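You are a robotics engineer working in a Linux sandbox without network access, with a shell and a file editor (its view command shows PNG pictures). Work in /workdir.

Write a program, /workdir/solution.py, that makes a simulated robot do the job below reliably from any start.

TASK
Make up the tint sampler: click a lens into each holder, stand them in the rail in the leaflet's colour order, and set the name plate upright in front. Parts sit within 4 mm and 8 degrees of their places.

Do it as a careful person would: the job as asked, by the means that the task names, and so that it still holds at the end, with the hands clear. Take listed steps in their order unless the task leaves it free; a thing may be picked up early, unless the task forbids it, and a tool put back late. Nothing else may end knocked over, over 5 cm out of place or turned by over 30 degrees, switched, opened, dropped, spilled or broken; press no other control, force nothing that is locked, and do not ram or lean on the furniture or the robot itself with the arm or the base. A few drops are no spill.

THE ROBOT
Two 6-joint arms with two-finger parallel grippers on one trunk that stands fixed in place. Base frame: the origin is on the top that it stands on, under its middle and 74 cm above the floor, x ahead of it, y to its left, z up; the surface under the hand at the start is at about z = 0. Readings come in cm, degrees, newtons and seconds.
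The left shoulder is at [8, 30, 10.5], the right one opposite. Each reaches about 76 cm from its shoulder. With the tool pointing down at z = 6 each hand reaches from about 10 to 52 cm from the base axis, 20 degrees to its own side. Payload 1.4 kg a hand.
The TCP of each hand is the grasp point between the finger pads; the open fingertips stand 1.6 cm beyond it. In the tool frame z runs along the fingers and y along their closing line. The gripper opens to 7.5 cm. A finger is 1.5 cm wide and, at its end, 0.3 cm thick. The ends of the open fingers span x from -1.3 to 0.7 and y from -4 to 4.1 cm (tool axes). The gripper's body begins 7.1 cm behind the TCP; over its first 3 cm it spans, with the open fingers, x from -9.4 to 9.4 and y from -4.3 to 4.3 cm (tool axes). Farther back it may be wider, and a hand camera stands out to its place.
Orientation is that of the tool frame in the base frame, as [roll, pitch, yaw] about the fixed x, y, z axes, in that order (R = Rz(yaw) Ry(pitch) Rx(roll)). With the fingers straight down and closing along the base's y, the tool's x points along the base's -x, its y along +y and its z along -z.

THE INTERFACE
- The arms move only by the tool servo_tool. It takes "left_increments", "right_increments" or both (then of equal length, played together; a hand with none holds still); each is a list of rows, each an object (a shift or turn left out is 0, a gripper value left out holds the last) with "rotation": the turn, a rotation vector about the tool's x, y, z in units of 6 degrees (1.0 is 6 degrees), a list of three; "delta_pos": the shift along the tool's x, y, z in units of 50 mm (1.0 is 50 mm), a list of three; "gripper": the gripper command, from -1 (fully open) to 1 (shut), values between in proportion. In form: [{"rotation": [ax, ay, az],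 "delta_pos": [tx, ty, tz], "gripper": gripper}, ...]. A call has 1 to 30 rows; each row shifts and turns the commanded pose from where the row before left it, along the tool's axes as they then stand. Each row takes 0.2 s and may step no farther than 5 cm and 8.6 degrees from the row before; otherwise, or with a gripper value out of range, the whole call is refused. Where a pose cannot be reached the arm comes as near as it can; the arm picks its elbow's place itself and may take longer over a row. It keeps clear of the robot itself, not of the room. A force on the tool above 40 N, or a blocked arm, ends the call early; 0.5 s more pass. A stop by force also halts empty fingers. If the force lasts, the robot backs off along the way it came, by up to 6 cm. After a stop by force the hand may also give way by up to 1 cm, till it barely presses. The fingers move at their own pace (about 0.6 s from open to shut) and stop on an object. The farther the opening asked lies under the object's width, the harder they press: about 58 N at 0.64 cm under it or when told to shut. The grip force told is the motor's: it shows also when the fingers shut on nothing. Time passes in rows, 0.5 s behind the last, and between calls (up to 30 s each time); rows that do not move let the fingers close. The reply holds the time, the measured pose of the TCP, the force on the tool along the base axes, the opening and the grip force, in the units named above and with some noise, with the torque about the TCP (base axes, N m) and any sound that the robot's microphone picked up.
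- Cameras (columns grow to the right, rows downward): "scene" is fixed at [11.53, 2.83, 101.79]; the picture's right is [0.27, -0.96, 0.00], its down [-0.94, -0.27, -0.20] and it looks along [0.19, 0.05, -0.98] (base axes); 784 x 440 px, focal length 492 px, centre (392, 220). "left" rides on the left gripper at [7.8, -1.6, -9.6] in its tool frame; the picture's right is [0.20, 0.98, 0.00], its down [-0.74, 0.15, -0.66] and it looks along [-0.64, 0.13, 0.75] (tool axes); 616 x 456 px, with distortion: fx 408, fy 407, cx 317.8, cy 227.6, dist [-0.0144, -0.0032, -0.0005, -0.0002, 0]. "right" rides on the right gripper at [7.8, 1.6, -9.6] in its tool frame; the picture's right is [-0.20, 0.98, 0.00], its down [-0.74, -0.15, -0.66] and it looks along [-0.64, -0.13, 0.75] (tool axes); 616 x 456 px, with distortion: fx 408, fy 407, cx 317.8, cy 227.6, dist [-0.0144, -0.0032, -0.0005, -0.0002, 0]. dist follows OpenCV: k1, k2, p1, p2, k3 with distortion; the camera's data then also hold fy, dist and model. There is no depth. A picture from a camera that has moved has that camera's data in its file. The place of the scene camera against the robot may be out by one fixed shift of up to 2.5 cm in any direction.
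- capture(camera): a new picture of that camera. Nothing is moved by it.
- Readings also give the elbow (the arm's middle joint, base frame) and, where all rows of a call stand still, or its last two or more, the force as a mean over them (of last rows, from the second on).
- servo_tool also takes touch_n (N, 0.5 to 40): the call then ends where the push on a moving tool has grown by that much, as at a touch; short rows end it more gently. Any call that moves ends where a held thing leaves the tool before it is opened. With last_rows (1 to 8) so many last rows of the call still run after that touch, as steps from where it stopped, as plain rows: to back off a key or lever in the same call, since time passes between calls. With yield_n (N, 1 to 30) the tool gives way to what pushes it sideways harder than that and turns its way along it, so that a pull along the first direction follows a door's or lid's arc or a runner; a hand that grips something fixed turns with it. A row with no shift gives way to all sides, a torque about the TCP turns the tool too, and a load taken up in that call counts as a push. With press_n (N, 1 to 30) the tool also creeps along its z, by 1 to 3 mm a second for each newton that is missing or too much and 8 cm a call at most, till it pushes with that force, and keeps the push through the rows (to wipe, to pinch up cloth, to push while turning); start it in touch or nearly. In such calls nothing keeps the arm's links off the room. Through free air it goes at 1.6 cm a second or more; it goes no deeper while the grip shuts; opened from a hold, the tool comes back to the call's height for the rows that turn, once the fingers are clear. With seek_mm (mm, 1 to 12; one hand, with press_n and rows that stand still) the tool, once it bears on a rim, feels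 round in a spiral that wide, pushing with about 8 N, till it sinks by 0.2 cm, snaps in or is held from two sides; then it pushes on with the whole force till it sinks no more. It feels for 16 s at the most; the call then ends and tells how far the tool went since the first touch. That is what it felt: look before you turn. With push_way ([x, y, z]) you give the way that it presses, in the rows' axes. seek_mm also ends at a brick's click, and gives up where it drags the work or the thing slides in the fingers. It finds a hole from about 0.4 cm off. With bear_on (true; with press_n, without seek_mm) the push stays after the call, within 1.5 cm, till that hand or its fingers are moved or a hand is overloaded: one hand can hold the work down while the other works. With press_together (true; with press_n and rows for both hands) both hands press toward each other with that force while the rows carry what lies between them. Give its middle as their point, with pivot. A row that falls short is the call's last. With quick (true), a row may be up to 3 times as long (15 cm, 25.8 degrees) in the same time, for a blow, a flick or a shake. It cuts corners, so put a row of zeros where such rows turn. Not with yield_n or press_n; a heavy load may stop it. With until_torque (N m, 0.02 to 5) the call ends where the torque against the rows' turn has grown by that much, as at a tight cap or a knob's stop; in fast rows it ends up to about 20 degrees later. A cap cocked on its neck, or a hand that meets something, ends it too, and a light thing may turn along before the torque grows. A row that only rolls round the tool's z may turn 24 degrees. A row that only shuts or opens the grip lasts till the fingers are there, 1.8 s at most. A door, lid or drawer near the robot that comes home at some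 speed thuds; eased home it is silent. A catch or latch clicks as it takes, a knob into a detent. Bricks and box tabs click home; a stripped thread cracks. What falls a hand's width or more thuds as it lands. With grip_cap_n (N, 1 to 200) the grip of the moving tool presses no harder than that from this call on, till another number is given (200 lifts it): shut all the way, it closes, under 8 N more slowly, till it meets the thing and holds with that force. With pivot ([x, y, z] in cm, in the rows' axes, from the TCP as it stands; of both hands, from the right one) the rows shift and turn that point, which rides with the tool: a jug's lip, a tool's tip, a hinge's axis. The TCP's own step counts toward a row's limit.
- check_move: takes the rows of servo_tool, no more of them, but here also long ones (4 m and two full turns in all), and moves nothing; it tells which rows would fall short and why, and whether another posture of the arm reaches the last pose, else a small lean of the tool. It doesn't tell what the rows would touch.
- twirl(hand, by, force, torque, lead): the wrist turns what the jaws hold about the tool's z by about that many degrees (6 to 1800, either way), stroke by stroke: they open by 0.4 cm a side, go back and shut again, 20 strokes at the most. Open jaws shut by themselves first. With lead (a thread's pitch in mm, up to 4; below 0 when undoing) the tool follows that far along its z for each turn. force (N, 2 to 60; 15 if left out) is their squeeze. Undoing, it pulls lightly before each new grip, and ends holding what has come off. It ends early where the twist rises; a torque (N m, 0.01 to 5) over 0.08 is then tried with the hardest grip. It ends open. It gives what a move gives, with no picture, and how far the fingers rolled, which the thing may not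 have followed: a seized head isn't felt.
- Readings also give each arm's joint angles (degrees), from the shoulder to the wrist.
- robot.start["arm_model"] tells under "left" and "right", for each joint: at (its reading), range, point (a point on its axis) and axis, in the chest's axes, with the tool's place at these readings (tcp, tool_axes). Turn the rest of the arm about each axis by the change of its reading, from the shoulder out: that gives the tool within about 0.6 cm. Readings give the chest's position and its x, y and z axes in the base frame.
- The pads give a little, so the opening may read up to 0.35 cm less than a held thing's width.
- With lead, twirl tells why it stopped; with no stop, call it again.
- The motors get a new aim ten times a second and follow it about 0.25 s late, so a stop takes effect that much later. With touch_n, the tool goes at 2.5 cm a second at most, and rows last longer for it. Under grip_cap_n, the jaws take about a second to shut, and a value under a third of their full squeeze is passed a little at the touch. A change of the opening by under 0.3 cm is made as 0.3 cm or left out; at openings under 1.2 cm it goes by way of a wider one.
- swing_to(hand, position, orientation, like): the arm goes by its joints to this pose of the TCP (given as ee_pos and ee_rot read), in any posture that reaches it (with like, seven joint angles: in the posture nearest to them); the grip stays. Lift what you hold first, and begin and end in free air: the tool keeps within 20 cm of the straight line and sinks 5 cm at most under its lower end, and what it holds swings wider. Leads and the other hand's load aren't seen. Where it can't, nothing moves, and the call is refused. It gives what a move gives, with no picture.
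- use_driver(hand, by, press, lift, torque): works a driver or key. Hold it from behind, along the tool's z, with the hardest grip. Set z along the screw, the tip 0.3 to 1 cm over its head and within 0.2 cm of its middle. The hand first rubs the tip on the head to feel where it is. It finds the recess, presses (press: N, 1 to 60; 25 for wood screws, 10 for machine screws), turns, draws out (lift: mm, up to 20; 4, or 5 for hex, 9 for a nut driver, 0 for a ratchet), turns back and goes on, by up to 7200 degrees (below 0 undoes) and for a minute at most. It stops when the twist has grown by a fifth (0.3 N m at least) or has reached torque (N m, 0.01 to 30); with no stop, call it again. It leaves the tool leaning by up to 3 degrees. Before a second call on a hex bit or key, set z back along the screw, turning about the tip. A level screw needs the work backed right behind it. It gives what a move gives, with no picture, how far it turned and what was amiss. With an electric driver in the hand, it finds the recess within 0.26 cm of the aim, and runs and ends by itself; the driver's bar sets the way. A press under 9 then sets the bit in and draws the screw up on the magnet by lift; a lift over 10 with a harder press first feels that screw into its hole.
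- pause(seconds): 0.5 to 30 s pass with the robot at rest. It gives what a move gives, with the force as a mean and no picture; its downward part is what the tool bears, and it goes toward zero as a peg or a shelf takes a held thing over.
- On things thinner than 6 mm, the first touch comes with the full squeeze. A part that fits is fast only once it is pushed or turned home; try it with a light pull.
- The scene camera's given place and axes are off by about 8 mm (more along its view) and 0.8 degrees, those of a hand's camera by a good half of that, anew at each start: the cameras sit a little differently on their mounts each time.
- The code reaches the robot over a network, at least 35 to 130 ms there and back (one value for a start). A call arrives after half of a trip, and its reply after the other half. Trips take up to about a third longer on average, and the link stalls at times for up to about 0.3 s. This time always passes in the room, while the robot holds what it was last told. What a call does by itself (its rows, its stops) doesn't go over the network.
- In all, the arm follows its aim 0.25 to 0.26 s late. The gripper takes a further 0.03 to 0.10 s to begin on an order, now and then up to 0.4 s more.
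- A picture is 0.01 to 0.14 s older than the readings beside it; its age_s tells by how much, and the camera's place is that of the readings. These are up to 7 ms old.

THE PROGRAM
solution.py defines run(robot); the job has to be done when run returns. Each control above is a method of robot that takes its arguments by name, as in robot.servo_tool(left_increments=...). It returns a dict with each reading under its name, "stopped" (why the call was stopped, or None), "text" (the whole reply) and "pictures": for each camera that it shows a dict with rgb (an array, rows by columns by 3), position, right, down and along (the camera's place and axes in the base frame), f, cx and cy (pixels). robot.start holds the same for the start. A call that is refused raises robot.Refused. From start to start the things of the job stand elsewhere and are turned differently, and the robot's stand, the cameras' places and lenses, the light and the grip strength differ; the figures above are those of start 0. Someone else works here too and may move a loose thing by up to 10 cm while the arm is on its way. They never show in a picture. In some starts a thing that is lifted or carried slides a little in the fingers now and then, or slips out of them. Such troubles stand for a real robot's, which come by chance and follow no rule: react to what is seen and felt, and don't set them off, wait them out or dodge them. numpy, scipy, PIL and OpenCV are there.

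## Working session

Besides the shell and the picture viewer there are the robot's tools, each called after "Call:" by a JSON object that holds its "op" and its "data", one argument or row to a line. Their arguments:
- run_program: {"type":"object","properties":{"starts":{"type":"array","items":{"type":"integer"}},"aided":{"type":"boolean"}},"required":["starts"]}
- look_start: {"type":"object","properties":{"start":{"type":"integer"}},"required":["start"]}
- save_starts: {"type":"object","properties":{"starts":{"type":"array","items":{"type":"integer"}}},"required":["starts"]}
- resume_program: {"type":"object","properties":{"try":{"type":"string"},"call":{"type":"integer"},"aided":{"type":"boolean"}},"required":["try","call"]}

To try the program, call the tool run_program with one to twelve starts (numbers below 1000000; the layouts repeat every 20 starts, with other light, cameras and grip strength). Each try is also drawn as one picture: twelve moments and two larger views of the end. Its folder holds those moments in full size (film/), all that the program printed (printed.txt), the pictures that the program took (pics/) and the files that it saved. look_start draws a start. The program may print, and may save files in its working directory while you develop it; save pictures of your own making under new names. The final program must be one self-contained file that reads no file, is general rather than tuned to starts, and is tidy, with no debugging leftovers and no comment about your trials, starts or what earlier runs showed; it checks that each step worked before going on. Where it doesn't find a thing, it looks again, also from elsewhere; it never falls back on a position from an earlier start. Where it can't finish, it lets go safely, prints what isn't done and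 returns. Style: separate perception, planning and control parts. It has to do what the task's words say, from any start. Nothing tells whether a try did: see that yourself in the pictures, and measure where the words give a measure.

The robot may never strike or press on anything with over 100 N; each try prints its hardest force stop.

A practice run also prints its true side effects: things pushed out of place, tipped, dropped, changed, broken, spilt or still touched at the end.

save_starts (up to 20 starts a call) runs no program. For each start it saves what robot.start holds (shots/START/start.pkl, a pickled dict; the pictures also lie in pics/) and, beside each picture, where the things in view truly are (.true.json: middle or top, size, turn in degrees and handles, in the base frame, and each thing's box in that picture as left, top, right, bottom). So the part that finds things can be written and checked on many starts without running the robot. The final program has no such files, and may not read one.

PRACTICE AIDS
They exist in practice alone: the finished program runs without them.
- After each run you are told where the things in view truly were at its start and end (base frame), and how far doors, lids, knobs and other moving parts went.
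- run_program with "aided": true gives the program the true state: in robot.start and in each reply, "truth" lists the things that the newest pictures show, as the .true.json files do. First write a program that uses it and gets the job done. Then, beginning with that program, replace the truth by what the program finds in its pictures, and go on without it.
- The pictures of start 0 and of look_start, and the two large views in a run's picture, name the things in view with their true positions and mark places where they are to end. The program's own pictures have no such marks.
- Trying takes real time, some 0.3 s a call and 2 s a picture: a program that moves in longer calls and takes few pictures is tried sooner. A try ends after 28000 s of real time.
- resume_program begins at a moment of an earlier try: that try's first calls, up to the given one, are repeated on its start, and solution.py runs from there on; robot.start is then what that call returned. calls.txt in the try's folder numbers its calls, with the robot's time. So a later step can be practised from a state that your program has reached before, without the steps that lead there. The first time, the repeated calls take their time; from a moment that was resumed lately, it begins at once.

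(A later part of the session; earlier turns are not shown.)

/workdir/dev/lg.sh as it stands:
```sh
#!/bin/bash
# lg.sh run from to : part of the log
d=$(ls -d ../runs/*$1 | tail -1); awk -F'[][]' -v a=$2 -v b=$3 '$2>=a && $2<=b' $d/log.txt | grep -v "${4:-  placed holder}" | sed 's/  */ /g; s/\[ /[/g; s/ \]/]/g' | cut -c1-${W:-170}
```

Call:
{"op": "run_program", "data": {
  "starts": [212,213,214,215,216,217,218,219,223,227,229,225],
  "aided": true
}}

```text
start 212: the program ran to its end; ended at 1048 s after 663 calls; force stops 0; side effects: none; picture: runs/024_start212/film.png
truly, at the start (base frame, cm): black lens holder middle [28.7, 9.0, 1.3], turned -94.0 degrees; black lens holder middle [28.7, 0.3, 1.3], turned -88.0 degrees; black lens holder middle [28.7, -8.0, 1.3], turned -90.0 degrees; black lens holder middle [28.7, -16.3, 1.3], turned -93.0 degrees; black lens holder middle [28.7, -25.0, 1.3], turned -86.0 degrees; black lens holder middle [28.7, -33.1, 1.3], turned -92.0 degrees; cream name plate middle [28.5, -42.5, 2.6], turned 0.0 degrees; yellow lens middle [46.0, 26.5, 2.3], turned -90.0 degrees; orange lens middle [46.0, -35.0, 2.3], turned -90.0 degrees; pink lens middle [38.5, 19.0, 2.3], turned -90.0 degrees; purple lens middle [38.5, -42.5, 2.3], turned -90.0 degrees; blue lens middle [46.0, 19.0, 2.3], turned -90.0 degrees; green lens middle [38.5, -35.0, 2.3], turned -90.0 degrees; grey lens middle [38.5, 26.5, 2.3], turned -90.0 degrees; oak sample stand middle [43.5, -8.0, 3.5], turned -90.0 degrees; lens sample board middle [36.0, -8.0, 1.1], turned -90.0 degrees
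truly, at the end (base frame, cm): black lens holder middle [46.5, -2.2, 7.4], turned -90.0 degrees; black lens holder middle [46.5, 9.4, 7.4], turned -90.0 degrees; black lens holder middle [46.5, -13.8, 7.4], turned -90.0 degrees; black lens holder middle [46.5, -25.4, 7.4], turned -90.0 degrees; black lens holder middle [46.5, 3.6, 7.4], turned -90.0 degrees; black lens holder middle [46.5, -19.6, 7.4], turned -90.0 degrees; black lens holder middle [46.5, -8.0, 7.4], turned -90.0 degrees; cream name plate middle [39.5, -8.0, 4.2], turned 90.0 degrees; yellow lens middle [48.2, 9.4, 9.5], turned -114.0 degrees; orange lens middle [48.2, 3.6, 9.5], turned -57.0 degrees; pink lens middle [48.2, -2.2, 9.5], turned 53.0 degrees; purple lens middle [48.2, -8.0, 9.5], turned -77.0 degrees; blue lens middle [48.2, -13.8, 9.5], turned -117.0 degrees; green lens middle [48.2, -19.6, 9.5], turned -76.0 degrees; grey lens middle [48.2, -25.4, 9.5], turned -128.0 degrees; lens sample board middle [36.0, -8.0, 1.1], turned -90.0 degrees
[663] The tint sampler is made up.

start 213: the program ran to its end; ended at 993 s after 673 calls; force stops 0; side effects: none; picture: runs/024_start213/film.png
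truly, at the start (base frame, cm): black lens holder middle [28.7, 22.1, 1.3], turned -87.0 degrees; black lens holder middle [28.7, 14.0, 1.3], turned -94.0 degrees; black lens holder middle [28.7, 5.3, 1.3], turned -88.0 degrees; black lens holder middle [28.7, -3.0, 1.3], turned -90.0 degrees; black lens holder middle [28.7, -11.3, 1.3], turned -93.0 degrees; black lens holder middle [28.7, -20.0, 1.3], turned -86.0 degrees; black lens holder middle [28.7, -28.1, 1.3], turned -92.0 degrees; cream name plate middle [28.5, -37.5, 2.6], turned 0.0 degrees; yellow lens middle [46.0, 31.5, 2.3], turned -90.0 degrees; orange lens middle [46.0, -30.0, 2.3], turned -90.0 degrees; pink lens middle [38.5, 24.0, 2.3], turned -90.0 degrees; purple lens middle [38.5, -37.5, 2.3], turned -90.0 degrees; blue lens middle [46.0, 24.0, 2.3], turned -90.0 degrees; green lens middle [38.5, -30.0, 2.3], turned -90.0 degrees; grey lens middle [38.5, 31.5, 2.3], turned -90.0 degrees; oak sample stand middle [43.5, -3.0, 3.5], turned -90.0 degrees
truly, at the end (base frame, cm): black lens holder middle [46.5, 2.8, 7.4], turned -90.0 degrees; black lens holder middle [46.5, 14.4, 7.4], turned -90.0 degrees; black lens holder middle [46.5, -8.8, 7.4], turned -90.0 degrees; black lens holder middle [46.5, -20.4, 7.4], turned -90.0 degrees; black lens holder middle [46.5, 8.6, 7.4], turned -90.0 degrees; black lens holder middle [46.5, -14.6, 7.4], turned -90.0 degrees; black lens holder middle [46.5, -3.0, 7.4], turned -90.0 degrees; cream name plate middle [39.5, -2.9, 4.2], turned 90.0 degrees; yellow lens middle [48.2, 14.4, 9.5], turned -114.0 degrees; orange lens middle [48.2, 8.6, 9.5], turned -59.0 degrees; pink lens middle [48.2, 2.8, 9.5], turned -97.0 degrees; purple lens middle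 [48.2, -3.0, 9.5], turned -74.0 degrees; blue lens middle [48.2, -8.8, 9.5], turned -119.0 degrees; green lens middle [48.2, -14.6, 9.5], turned -76.0 degrees; grey lens middle [48.2, -20.4, 9.5], turned -135.0 degrees; lens sample board middle [36.0, -3.0, 1.1], turned -90.0 degrees
[321] Trouble: the right arm stopped: stopped in row 8 (right hand): the held thing left the tool; the commanded pose is now the measured one.
[368] Trouble: the holder has slid in the fingers.
[673] The tint sampler is made up.

start 214: the program ran to its end; ended at 988 s after 652 calls; force stops 0; side effects: none; picture: runs/024_start214/film.png
truly, at the start (base frame, cm): black lens holder middle [28.7, 17.1, 1.3], turned -87.0 degrees; black lens holder middle [28.7, 9.0, 1.3], turned -94.0 degrees; black lens holder middle [28.7, 0.3, 1.3], turned -88.0 degrees; black lens holder middle [28.7, -8.0, 1.3], turned -90.0 degrees; black lens holder middle [28.7, -16.3, 1.3], turned -93.0 degrees; black lens holder middle [28.7, -25.0, 1.3], turned -86.0 degrees; black lens holder middle [28.7, -33.1, 1.3], turned -92.0 degrees; cream name plate middle [28.5, -42.5, 2.6], turned 0.0 degrees; yellow lens middle [46.0, 26.5, 2.3], turned -90.0 degrees; orange lens middle [46.0, -35.0, 2.3], turned -90.0 degrees; pink lens middle [38.5, 19.0, 2.3], turned -90.0 degrees; purple lens middle [38.5, -42.5, 2.3], turned -90.0 degrees; blue lens middle [46.0, 19.0, 2.3], turned -90.0 degrees; green lens middle [38.5, -35.0, 2.3], turned -90.0 degrees; grey lens middle [38.5, 26.5, 2.3], turned -90.0 degrees; oak sample stand middle [43.5, -8.0, 3.5], turned -90.0 degrees
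truly, at the end (base frame, cm): black lens holder middle [46.5, 9.4, 7.4], turned -90.0 degrees; black lens holder middle [46.5, -2.2, 7.4], turned -90.0 degrees; black lens holder middle [46.5, -25.4, 7.4], turned -90.0 degrees; black lens holder middle [28.9, -7.9, 1.3], turned -90.0 degrees; black lens holder middle [46.5, 3.6, 7.4], turned -90.0 degrees; black lens holder middle [29.1, -24.0, 1.3], turned -90.0 degrees; black lens holder middle [28.9, -32.0, 1.3], turned -90.0 degrees; cream name plate middle [39.5, -8.1, 4.2], turned 90.0 degrees; yellow lens middle [48.2, 9.4, 9.5], turned -108.0 degrees; orange lens middle [48.2, 3.6, 9.5], turned -57.0 degrees; pink lens middle [48.2, -2.2, 9.5], turned -103.0 degrees; purple lens middle [31.6, -32.0, 1.6], turned -73.0 degrees; blue lens middle [31.6, -7.9, 1.6], turned -134.0 degrees; green lens middle [31.8, -23.9, 1.6], turned -72.0 degrees; grey lens middle [48.2, -25.4, 9.5], turned -127.0 degrees; lens sample board middle [36.0, -8.0, 1.1], turned -90.0 degrees
[296] Trouble: the right camera does not show what was expected.
[300] Trouble: the right camera does not show what was expected.
[304] Trouble: the right camera does not show what was expected.
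[308] Trouble: the right camera does not show what was expected.
[312] Trouble: the right camera does not show what was expected.
[316] Trouble: the right camera does not show what was expected.
[652] Not done: 3 holders are not in the rail.

start 215: the program ran to its end; ended at 853 s after 533 calls; force stops 0; side effects: none; picture: runs/024_start215/film.png
truly, at the start (base frame, cm): black lens holder middle [23.7, 22.1, 1.3], turned -87.0 degrees; black lens holder middle [23.7, 14.0, 1.3], turned -94.0 degrees; black lens holder middle [23.7, 5.3, 1.3], turned -88.0 degrees; black lens holder middle [23.7, -3.0, 1.3], turned -90.0 degrees; black lens holder middle [23.7, -11.3, 1.3], turned -93.0 degrees; black lens holder middle [23.7, -20.0, 1.3], turned -86.0 degrees; black lens holder middle [23.7, -28.1, 1.3], turned -92.0 degrees; cream name plate middle [23.5, -37.5, 2.6], turned 0.0 degrees; yellow lens middle [41.0, 31.5, 2.3], turned -90.0 degrees; orange lens middle [41.0, -30.0, 2.3], turned -90.0 degrees; pink lens middle [33.5, 24.0, 2.3], turned -90.0 degrees; purple lens middle [33.5, -37.5, 2.3], turned -90.0 degrees; blue lens middle [41.0, 24.0, 2.3], turned -90.0 degrees; green lens middle [33.5, -30.0, 2.3], turned -90.0 degrees; grey lens middle [33.5, 31.5, 2.3], turned -90.0 degrees; oak sample stand middle [38.5, -3.0, 3.5], turned -90.0 degrees
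truly, at the end (base frame, cm): black lens holder middle [41.5, 14.4, 7.4], turned -90.0 degrees; black lens holder middle [41.5, 2.8, 7.4], turned -90.0 degrees; black lens holder middle [41.5, -20.4, 7.4], turned -90.0 degrees; black lens holder middle [41.5, -8.8, 7.4], turned -90.0 degrees; black lens holder middle [41.5, -14.6, 7.4], turned -90.0 degrees; black lens holder middle [41.5, -3.0, 7.4], turned -90.0 degrees; black lens holder middle [41.5, 8.6, 7.4], turned -90.0 degrees; cream name plate middle [34.5, -3.0, 4.2], turned 90.0 degrees; yellow lens middle [43.3, 14.4, 9.5], turned -109.0 degrees; orange lens middle [43.3, 8.6, 9.5], turned -85.0 degrees; pink lens middle [43.3, 2.8, 9.5], turned -106.0 degrees; purple lens middle [43.3, -3.0, 9.5], turned -61.0 degrees; blue lens middle [43.3, -8.8, 9.5], turned -128.0 degrees; green lens middle [43.3, -14.6, 9.5], turned -53.0 degrees; grey lens middle [43.3, -20.4, 9.5], turned -139.0 degrees; lens sample board middle [31.0, -3.0, 1.1], turned -90.0 degrees
[462] Trouble: the holder has slid in the fingers.
[533] The tint sampler is made up.

start 216: the program ran to its end; ended at 900 s after 574 calls; force stops 0; side effects: none; picture: runs/024_start216/film.png
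truly, at the start (base frame, cm): black lens holder middle [28.7, 22.1, 1.3], turned -87.0 degrees; black lens holder middle [28.7, 14.0, 1.3], turned -94.0 degrees; black lens holder middle [28.7, 5.3, 1.3], turned -88.0 degrees; black lens holder middle [28.7, -3.0, 1.3], turned -90.0 degrees; black lens holder middle [28.7, -11.3, 1.3], turned -93.0 degrees; black lens holder middle [28.7, -20.0, 1.3], turned -86.0 degrees; black lens holder middle [28.7, -28.1, 1.3], turned -92.0 degrees; cream name plate middle [28.5, -37.5, 2.6], turned 0.0 degrees; yellow lens middle [46.0, 31.5, 2.3], turned -90.0 degrees; orange lens middle [46.0, -30.0, 2.3], turned -90.0 degrees; pink lens middle [38.5, 24.0, 2.3], turned -90.0 degrees; purple lens middle [38.5, -37.5, 2.3], turned -90.0 degrees; blue lens middle [46.0, 24.0, 2.3], turned -90.0 degrees; green lens middle [38.5, -30.0, 2.3], turned -90.0 degrees; grey lens middle [38.5, 31.5, 2.3], turned -90.0 degrees; oak sample stand middle [43.5, -3.0, 3.5], turned -90.0 degrees
truly, at the end (base frame, cm): black lens holder middle [46.5, 2.8, 7.4], turned -90.0 degrees; black lens holder middle [46.5, 14.4, 7.4], turned -90.0 degrees; black lens holder middle [46.5, -20.4, 7.4], turned -90.0 degrees; black lens holder middle [46.5, -8.8, 7.4], turned -90.0 degrees; black lens holder middle [46.5, 8.6, 7.4], turned -90.0 degrees; black lens holder middle [46.5, -14.6, 7.4], turned -90.0 degrees; black lens holder middle [46.5, -3.0, 7.4], turned -90.0 degrees; cream name plate middle [39.5, -3.1, 4.2], turned 90.0 degrees; yellow lens middle [48.2, 14.4, 9.5], turned -114.0 degrees; orange lens middle [48.2, 8.7, 9.5], turned -58.0 degrees; pink lens middle [48.2, 2.8, 9.5], turned -96.0 degrees; purple lens middle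 [48.2, -3.0, 9.5], turned -76.0 degrees; blue lens middle [48.2, -8.8, 9.5], turned -127.0 degrees; green lens middle [48.3, -14.6, 9.5], turned -76.0 degrees; grey lens middle [48.3, -20.4, 9.5], turned -132.0 degrees; lens sample board middle [36.0, -3.0, 1.1], turned -90.0 degrees
[574] The tint sampler is made up.

start 217: the program ran to its end; ended at 952 s after 581 calls; force stops 0; side effects: none; picture: runs/024_start217/film.png
truly, at the start (base frame, cm): black lens holder middle [30.7, 28.3, 1.3], turned 122.0 degrees; black lens holder middle [28.7, 19.0, 1.3], turned -94.0 degrees; black lens holder middle [28.7, 10.3, 1.3], turned -88.0 degrees; black lens holder middle [28.7, 2.0, 1.3], turned -90.0 degrees; black lens holder middle [28.7, -6.3, 1.3], turned -93.0 degrees; black lens holder middle [28.7, -15.0, 1.3], turned -86.0 degrees; black lens holder middle [28.7, -23.1, 1.3], turned -92.0 degrees; cream name plate middle [28.5, -32.5, 2.6], turned 0.0 degrees; yellow lens middle [46.0, 36.5, 2.3], turned -90.0 degrees; orange lens middle [46.0, -25.0, 2.3], turned -90.0 degrees; pink lens middle [38.5, 29.0, 2.3], turned -90.0 degrees; purple lens middle [38.5, -32.5, 2.3], turned -90.0 degrees; blue lens middle [46.0, 29.0, 2.3], turned -90.0 degrees; green lens middle [38.5, -25.0, 2.3], turned -90.0 degrees; grey lens middle [38.5, 36.5, 2.3], turned -90.0 degrees; oak sample stand middle [43.5, 2.0, 3.5], turned -90.0 degrees
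truly, at the end (base frame, cm): black lens holder middle [46.5, -3.8, 7.4], turned -90.0 degrees; black lens holder middle [46.5, 19.4, 7.4], turned -90.0 degrees; black lens holder middle [46.5, 7.8, 7.4], turned -90.0 degrees; black lens holder middle [46.5, -15.4, 7.4], turned -90.0 degrees; black lens holder middle [46.5, 13.6, 7.4], turned -90.0 degrees; black lens holder middle [46.5, -9.6, 7.4], turned -90.0 degrees; black lens holder middle [46.5, 2.0, 7.4], turned -90.0 degrees; cream name plate middle [39.5, 2.0, 4.2], turned 90.0 degrees; yellow lens middle [48.3, 19.4, 9.5], turned -113.0 degrees; orange lens middle [48.3, 13.6, 9.5], turned -59.0 degrees; pink lens middle [48.3, 7.8, 9.5], turned -120.0 degrees; purple lens middle [48.3, 2.0, 9.5], turned -73.0 degrees; blue lens middle [48.3, -3.7, 9.5], turned 60.0 degrees; green lens middle [48.3, -9.6, 9.5], turned -76.0 degrees; grey lens middle [48.3, -15.4, 9.5], turned -140.0 degrees; lens sample board middle [36.0, 2.0, 1.1], turned -90.0 degrees
[481] Trouble: the left arm stopped: stopped in row 8 (left hand): the held thing left the tool; the commanded pose is now the measured one.
[581] The tint sampler is made up.

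start 218: the program ran to its end; ended at 1024 s after 728 calls; force stops 0; side effects: none; picture: runs/024_start218/film.png
truly, at the start (base frame, cm): black lens holder middle [23.7, 17.1, 1.3], turned -87.0 degrees; black lens holder middle [23.7, 9.0, 1.3], turned -94.0 degrees; black lens holder middle [23.7, 0.3, 1.3], turned -88.0 degrees; black lens holder middle [23.7, -8.0, 1.3], turned -90.0 degrees; black lens holder middle [23.7, -25.0, 1.3], turned -86.0 degrees; black lens holder middle [23.7, -33.1, 1.3], turned -92.0 degrees; cream name plate middle [23.5, -42.5, 2.6], turned 0.0 degrees; yellow lens middle [41.0, 26.5, 2.3], turned -90.0 degrees; orange lens middle [41.0, -35.0, 2.3], turned -90.0 degrees; pink lens middle [33.5, 19.0, 2.3], turned -90.0 degrees; purple lens middle [33.5, -42.5, 2.3], turned -90.0 degrees; blue lens middle [41.0, 19.0, 2.3], turned -90.0 degrees; green lens middle [33.5, -35.0, 2.3], turned -90.0 degrees; grey lens middle [33.5, 26.5, 2.3], turned -90.0 degrees; oak sample stand middle [38.5, -8.0, 3.5], turned -90.0 degrees; lens sample board middle [31.0, -8.0, 1.1], turned -90.0 degrees
truly, at the end (base frame, cm): black lens holder middle [41.5, -2.2, 7.4], turned -90.0 degrees; black lens holder middle [41.5, 9.4, 7.4], turned -90.0 degrees; black lens holder middle [41.5, -25.4, 7.4], turned -90.0 degrees; black lens holder middle [41.5, -13.8, 7.4], turned -90.0 degrees; black lens holder middle [41.5, -8.0, 7.4], turned -90.0 degrees; black lens holder middle [41.5, -19.6, 7.4], turned -90.0 degrees; black lens holder middle [41.5, 3.6, 7.4], turned -90.0 degrees; cream name plate middle [34.5, -8.0, 4.2], turned 90.0 degrees; yellow lens middle [43.2, 9.4, 9.5], turned -120.0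 degrees; orange lens middle [43.2, 3.6, 9.5], turned -89.0 degrees; pink lens middle [43.2, -2.2, 9.5], turned -100.0 degrees; purple lens middle [43.2, -8.0, 9.5], turned -39.0 degrees; blue lens middle [43.2, -13.8, 9.5], turned -128.0 degrees; green lens middle [43.2, -19.6, 9.5], turned -75.0 degrees; grey lens middle [43.2, -25.4, 9.5], turned -135.0 degrees; lens sample board middle [31.0, -8.0, 1.1], turned -90.0 degrees
[609] Trouble: something holds the right arm off its place.
[681] Trouble: the name plate is not seen to be home.
[728] The tint sampler is made up.

start 219: the program ran to its end; ended at 1184 s after 770 calls; force stops 0; side effects: none; picture: runs/024_start219/film.png
truly, at the start (base frame, cm): black lens holder middle [23.7, 22.1, 1.3], turned -87.0 degrees; black lens holder middle [23.7, 14.0, 1.3], turned -94.0 degrees; black lens holder middle [23.7, 5.3, 1.3], turned -88.0 degrees; black lens holder middle [23.7, -3.0, 1.3], turned -90.0 degrees; black lens holder middle [23.7, -11.3, 1.3], turned -93.0 degrees; black lens holder middle [23.7, -20.0, 1.3], turned -86.0 degrees; black lens holder middle [23.7, -28.1, 1.3], turned -92.0 degrees; cream name plate middle [23.5, -37.5, 2.6], turned 0.0 degrees; yellow lens middle [41.0, 31.5, 2.3], turned -90.0 degrees; orange lens middle [41.0, -30.0, 2.3], turned -90.0 degrees; pink lens middle [33.5, 24.0, 2.3], turned -90.0 degrees; purple lens middle [33.5, -37.5, 2.3], turned -90.0 degrees; blue lens middle [41.0, 24.0, 2.3], turned -90.0 degrees; green lens middle [33.5, -30.0, 2.3], turned -90.0 degrees; grey lens middle [33.5, 31.5, 2.3], turned -90.0 degrees; tint sampler leaflet middle [58.4, -9.4, 13.3], turned -92.0 degrees
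truly, at the end (base frame, cm): black lens holder middle [41.5, 2.8, 7.4], turned -90.0 degrees; black lens holder middle [41.5, 14.4, 7.4], turned -90.0 degrees; black lens holder middle [41.5, -20.4, 7.4], turned -90.0 degrees; black lens holder middle [41.5, -8.8, 7.4], turned -90.0 degrees; black lens holder middle [41.5, -14.6, 7.4], turned -90.0 degrees; black lens holder middle [41.5, -3.0, 7.4], turned -90.0 degrees; black lens holder middle [41.5, 8.6, 7.4], turned -90.0 degrees; cream name plate middle [34.5, -2.9, 4.2], turned 90.0 degrees; yellow lens middle [43.2, 14.4, 9.5], turned -118.0 degrees; orange lens middle [43.2, 8.6, 9.5], turned -86.0 degrees; pink lens middle [43.2, 2.8, 9.5], turned -98.0 degrees; purple lens middle [43.2, -3.0, 9.5], turned -60.0 degrees; blue lens middle [43.2, -8.8, 9.5], turned -128.0 degrees; green lens middle [43.2, -14.6, 9.5], turned -53.0 degrees; grey lens middle [43.2, -20.4, 9.5], turned -135.0 degrees; lens sample board middle [31.0, -3.0, 1.1], turned -90.0 degrees
[360] Trouble: the holder has slid in the fingers.
[533] Trouble: the right arm does not come to rest in its place.
[546] Trouble: something holds the right arm off its place.
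[616] Trouble: something holds the right arm off its place.
[637] Trouble: the holder does not go into its slot.
[670] Trouble: the holder does not go into its slot.
[770] The tint sampler is made up.

start 223: the program ran to its end; ended at 898 s after 595 calls; force stops 0; side effects: none; picture: runs/024_start223/film.png
truly, at the start (base frame, cm): black lens holder middle [23.7, 27.1, 1.3], turned -87.0 degrees; black lens holder middle [23.7, 19.0, 1.3], turned -94.0 degrees; black lens holder middle [23.7, 10.3, 1.3], turned -88.0 degrees; black lens holder middle [23.7, 2.0, 1.3], turned -90.0 degrees; black lens holder middle [23.7, -6.3, 1.3], turned -93.0 degrees; black lens holder middle [23.7, -23.1, 1.3], turned -92.0 degrees; cream name plate middle [23.5, -32.5, 2.6], turned 0.0 degrees; yellow lens middle [41.0, 36.5, 2.3], turned -90.0 degrees; orange lens middle [41.0, -25.0, 2.3], turned -90.0 degrees; pink lens middle [33.5, 29.0, 2.3], turned -90.0 degrees; purple lens middle [33.5, -32.5, 2.3], turned -90.0 degrees; blue lens middle [41.0, 29.0, 2.3], turned -90.0 degrees; green lens middle [33.5, -25.0, 2.3], turned -90.0 degrees; grey lens middle [33.5, 36.5, 2.3], turned -90.0 degrees; tint sampler leaflet middle [58.6, 11.5, 13.3], turned -93.0 degrees; oak sample stand middle [38.5, 2.0, 3.5], turned -90.0 degrees
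truly, at the end (base frame, cm): black lens holder middle [41.5, -3.8, 7.4], turned -90.0 degrees; black lens holder middle [41.5, 19.4, 7.4], turned -90.0 degrees; black lens holder middle [41.5, 7.8, 7.4], turned -90.0 degrees; black lens holder middle [41.5, -15.4, 7.4], turned -90.0 degrees; black lens holder middle [41.5, 13.6, 7.4], turned -90.0 degrees; black lens holder middle [41.5, -9.6, 7.4], turned -90.0 degrees; black lens holder middle [41.5, 2.0, 7.4], turned -90.0 degrees; cream name plate middle [34.5, 2.0, 4.2], turned 90.0 degrees; yellow lens middle [43.2, 19.4, 9.5], turned -117.0 degrees; orange lens middle [43.2, 13.6, 9.5], turned -55.0 degrees; pink lens middle [43.2, 7.8, 9.5], turned -125.0 degrees; purple lens middle [43.2, 2.0, 9.5], turned -71.0 degrees; blue lens middle [43.2, -3.8, 9.5], turned -96.0 degrees; green lens middle [43.2, -9.6, 9.5], turned -74.0 degrees; grey lens middle [43.2, -15.4, 9.5], turned -150.0 degrees; lens sample board middle [31.0, 2.0, 1.1], turned -90.0 degrees
[595] The tint sampler is made up.

start 227: the program ran to its end; ended at 931 s after 607 calls; force stops 0; side effects: none; picture: runs/024_start227/film.png
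truly, at the start (base frame, cm): black lens holder middle [23.7, 32.1, 1.3], turned -87.0 degrees; black lens holder middle [23.7, 24.0, 1.3], turned -94.0 degrees; black lens holder middle [23.7, 15.3, 1.3], turned -88.0 degrees; black lens holder middle [23.7, 7.0, 1.3], turned -90.0 degrees; black lens holder middle [23.7, -1.3, 1.3], turned -93.0 degrees; black lens holder middle [23.7, -10.0, 1.3], turned -86.0 degrees; black lens holder middle [23.7, -18.1, 1.3], turned -92.0 degrees; cream name plate middle [23.5, -27.5, 2.6], turned 0.0 degrees; yellow lens middle [41.0, 41.5, 2.3], turned -90.0 degrees; orange lens middle [41.0, -20.0, 2.3], turned -90.0 degrees; pink lens middle [33.5, 34.0, 2.3], turned -90.0 degrees; purple lens middle [33.5, -27.5, 2.3], turned -90.0 degrees; blue lens middle [41.0, 34.0, 2.3], turned -90.0 degrees; grey lens middle [33.5, 41.5, 2.3], turned -90.0 degrees; oak sample stand middle [38.5, 7.0, 3.5], turned -90.0 degrees; tint sampler leaflet middle [58.6, 10.5, 13.3], turned -91.0 degrees
truly, at the end (base frame, cm): black lens holder middle [41.5, 1.2, 7.4], turned -90.0 degrees; black lens holder middle [41.5, 24.4, 7.4], turned -90.0 degrees; black lens holder middle [41.5, 12.8, 7.4], turned -90.0 degrees; black lens holder middle [41.5, -10.4, 7.4], turned -90.0 degrees; black lens holder middle [41.5, 18.6, 7.4], turned -90.0 degrees; black lens holder middle [41.5, 7.0, 7.4], turned -90.0 degrees; black lens holder middle [41.5, -4.6, 7.4], turned -90.0 degrees; cream name plate middle [34.5, 6.9, 4.2], turned 90.0 degrees; yellow lens middle [43.2, 24.4, 9.5], turned -113.0 degrees; orange lens middle [43.2, 18.6, 9.5], turned -57.0 degrees; pink lens middle [43.2, 12.8, 9.5], turned -127.0 degrees; purple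 lens middle [43.2, 7.0, 9.5], turned -62.0 degrees; blue lens middle [43.2, 1.2, 9.5], turned -92.0 degrees; green lens middle [43.2, -4.6, 9.5], turned -82.0 degrees; grey lens middle [43.2, -10.4, 9.5], turned -156.0 degrees; lens sample board middle [31.0, 7.0, 1.1], turned -90.0 degrees
[607] The tint sampler is made up.

start 229: the program ran to its end; ended at 1298 s after 956 calls; force stops 0; side effects: none; picture: runs/024_start229/film.png
truly, at the start (base frame, cm): black lens holder middle [23.7, 12.1, 1.3], turned -87.0 degrees; black lens holder middle [23.7, 4.0, 1.3], turned -94.0 degrees; black lens holder middle [23.7, -13.0, 1.3], turned -90.0 degrees; black lens holder middle [23.8, -20.4, 1.3], turned 82.0 degrees; black lens holder middle [23.7, -30.0, 1.3], turned -86.0 degrees; black lens holder middle [23.7, -38.1, 1.3], turned -92.0 degrees; cream name plate middle [23.5, -47.5, 2.6], turned 0.0 degrees; yellow lens middle [41.0, 21.5, 2.3], turned -90.0 degrees; orange lens middle [41.0, -40.0, 2.3], turned -90.0 degrees; purple lens middle [33.5, -47.5, 2.3], turned -90.0 degrees; blue lens middle [41.0, 14.0, 2.3], turned -90.0 degrees; green lens middle [33.5, -40.0, 2.3], turned -90.0 degrees; grey lens middle [33.5, 21.5, 2.3], turned -90.0 degrees; oak sample stand middle [38.5, -13.0, 3.5], turned -90.0 degrees; lens sample board middle [31.0, -13.0, 1.1], turned -90.0 degrees; tint sampler leaflet middle [60.6, -16.9, 13.3], turned -93.0 degrees
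truly, at the end (base frame, cm): black lens holder middle [41.4, -7.3, 7.4], turned -90.0 degrees; black lens holder middle [41.5, 4.4, 7.4], turned -90.0 degrees; black lens holder middle [41.4, -30.4, 7.4], turned -90.0 degrees; black lens holder middle [41.4, -18.9, 7.4], turned -90.0 degrees; black lens holder middle [41.5, -1.5, 7.4], turned -90.0 degrees; black lens holder middle [41.4, -13.1, 7.4], turned -90.0 degrees; black lens holder middle [41.4, -24.6, 7.4], turned -90.0 degrees; cream name plate middle [34.4, -13.1, 4.2], turned 90.0 degrees; yellow lens middle [43.2, 4.4, 9.5], turned -118.0 degrees; orange lens middle [43.2, -1.5, 9.5], turned 111.0 degrees; pink lens middle [43.2, -7.3, 9.5], turned -100.0 degrees; purple lens middle [43.2, -13.1, 9.5], turned -67.0 degrees; blue lens middle [43.2, -18.9, 9.5], turned -122.0 degrees; green lens middle [43.1, -24.6, 9.5], turned -88.0 degrees; grey lens middle [43.1, -30.4, 9.5], turned -127.0 degrees; lens sample board middle [30.9, -13.0, 1.1], turned -90.0 degrees
[498] Trouble: the right arm does not come to rest in its place.
[567] Trouble: something holds the right arm off its place.
[653] Trouble: the right arm does not come to rest in its place.
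[714] Trouble: the right arm does not come to rest in its place.
[727] Trouble: something holds the right arm off its place.
[782] Trouble: something holds the right arm off its place.
[956] The tint sampler is made up.

start 225: the program ran to its end; ended at 985 s after 673 calls; force stops 0; side effects: none; picture: runs/024_start225/film.png
truly, at the start (base frame, cm): black lens holder middle [23.7, 12.1, 1.3], turned -87.0 degrees; black lens holder middle [23.7, 4.0, 1.3], turned -94.0 degrees; black lens holder middle [23.9, -13.0, 1.3], turned 86.0 degrees; black lens holder middle [23.7, -21.3, 1.3], turned -93.0 degrees; black lens holder middle [23.7, -30.0, 1.3], turned -86.0 degrees; black lens holder middle [23.7, -38.1, 1.3], turned -92.0 degrees; cream name plate middle [23.5, -47.5, 2.6], turned 0.0 degrees; yellow lens middle [41.0, 21.5, 2.3], turned -90.0 degrees; orange lens middle [41.0, -40.0, 2.3], turned -90.0 degrees; purple lens middle [33.5, -47.5, 2.3], turned -90.0 degrees; blue lens middle [41.0, 14.0, 2.3], turned -90.0 degrees; green lens middle [33.5, -40.0, 2.3], turned -90.0 degrees; oak sample stand middle [38.5, -13.0, 3.5], turned -90.0 degrees; lens sample board middle [31.0, -13.0, 1.1], turned -90.0 degrees; tint sampler leaflet middle [60.2, -8.1, 13.3], turned -90.0 degrees; stock box board middle [33.5, -15.0, -20.6], turned -90.0 degrees
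truly, at the end (base frame, cm): black lens holder middle [41.5, 4.4, 7.4], turned -90.0 degrees; black lens holder middle [41.5, -30.4, 7.4], turned -90.0 degrees; black lens holder middle [41.5, -18.8, 7.4], turned -90.0 degrees; black lens holder middle [41.5, -7.2, 7.4], turned -90.0 degrees; black lens holder middle [41.5, -24.6, 7.4], turned -90.0 degrees; black lens holder middle [41.5, -13.0, 7.4], turned -90.0 degrees; black lens holder middle [41.5, -1.4, 7.4], turned -90.0 degrees; cream name plate middle [34.5, -13.0, 4.2], turned 90.0 degrees; yellow lens middle [43.2, 4.4, 9.5], turned -114.0 degrees; orange lens middle [43.2, -1.4, 9.5], turned -93.0 degrees; pink lens middle [43.2, -7.2, 9.5], turned 62.0 degrees; purple lens middle [43.2, -13.0, 9.5], turned -71.0 degrees; blue lens middle [43.2, -18.8, 9.5], turned 57.0 degrees; green lens middle [43.2, -24.6, 9.5], turned -58.0 degrees; grey lens middle [43.2, -30.4, 9.5], turned -114.0 degrees; lens sample board middle [31.0, -13.0, 1.1], turned -90.0 degrees
[673] The tint sampler is made up.
```

```bash
cd /workdir/dev; export OMP_NUM_THREADS=1; W=150 ./lg.sh 024_start214 280 302 | grep -v "settled\|RECOVER" | tail -16; grep -c FAILED ../runs/024*/log.txt | cut -d_ -f2 | tr '\n' ' '; grep "look right" ../runs/024_start214/log.txt | awk '{print $1, ($4=="FAILED"?"F":"ok")}' | tr '\n' ' ' | tail -c 900; python3 pc.py 024_start214 -o 296 300
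```

```text
[283] confirmed holder4@[-11.93 -0.01 0.9]/0 0.94 86 [0.89 0.5 0.05]
[283] PICK_UP holder5@[-11.94 -16.82 0.9]/4 move(right 0.3 pitch 0)
[283] PARK left
[287] look right [0.01 0.03 -0. -0.1 0.04 0.04] stand [0.17 -0.01] 0.01 0.83 82
[287] confirmed holder5@[-11.95 -16.83 0.9]/4 0.97 86 [0.99 0.4 0.73]
[291] look right [-0.05 -0.03 0.01 0.1 -0.06 -0.] stand [0.17 -0.01] 0.01 0.93 30
[291] confirmed holder5@[-11.92 -16.82 0.9]/4 0.9 82 [0.92 0.33 0.66]
[294] INSERT right [5.3 -11.6 9.09]/-0
[296] look right FAILED load [0.02 -0.01 0.01 0.04 -0.01 0.16] 0.94 1.3 stand [0.17 -0.01] 0.01 0.93 30
[296] PRINT Trouble: the right camera does not show what was expected.
[298] PICK_UP holder5@[-11.92 -16.82 0.9]/4 move(right 0.0 pitch -)
[298] INSERT right [5.31 -11.61 9.09]/0
[300] look right FAILED load [0. -0. 0. 0.02 -0.05 0.] 0.9 1.3 stand [0.17 -0.01] 0.01 0.93 30
[300] PRINT Trouble: the right camera does not show what was expected.
[302] PICK_UP holder5@[-11.92 -16.82 0.9]/4 move(right 0.0 pitch -)
[302] INSERT right [5.31 -11.61 9.09]/0
start212/log.txt:0 start213/log.txt:0 start214/log.txt:24 start215/log.txt:0 start216/log.txt:0 start217/log.txt:0 start218/log.txt:0 start219/log.txt:0 start223/log.txt:0 start225/log.txt:0 start227/log.txt:0 start229/log.txt:0 [14] ok [16] ok [18] ok [20] ok [22] ok [50] ok [55] ok [60] ok [66] ok [71] ok [73] ok [77] ok [79] ok [84] ok [89] ok [94] ok [99] ok [101] ok [104] ok [200] ok [206] ok [211] ok [216] ok [221] ok [225] ok [229] ok [287] ok [291] ok [296] F [300] F [304] F [308] F [312] F [316] F [320] F [324] F [328] ok [333] ok [335] ok [339] ok [344] F [348] F [352] F [356] F [360] F [364] F [368] F [372] F [376] ok [381] ok [409] ok [413] ok [418] F [422] F [426] F [430] F [434] F [438] F [442] F [446] F [450] ok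 [455] ok [457] ok [461] ok [466] ok [480] ok [492] ok [494] ok [498] ok [503] ok [509] ok [522] ok [534] ok [570] ok [575] ok [580] ok [585] ok [594] ok [601] ok [610] ok [612] ok [614] ok [616] ok [618] ok [634] ok [636] ok [638] ok [640] ok [642] ok [644] ok 
```

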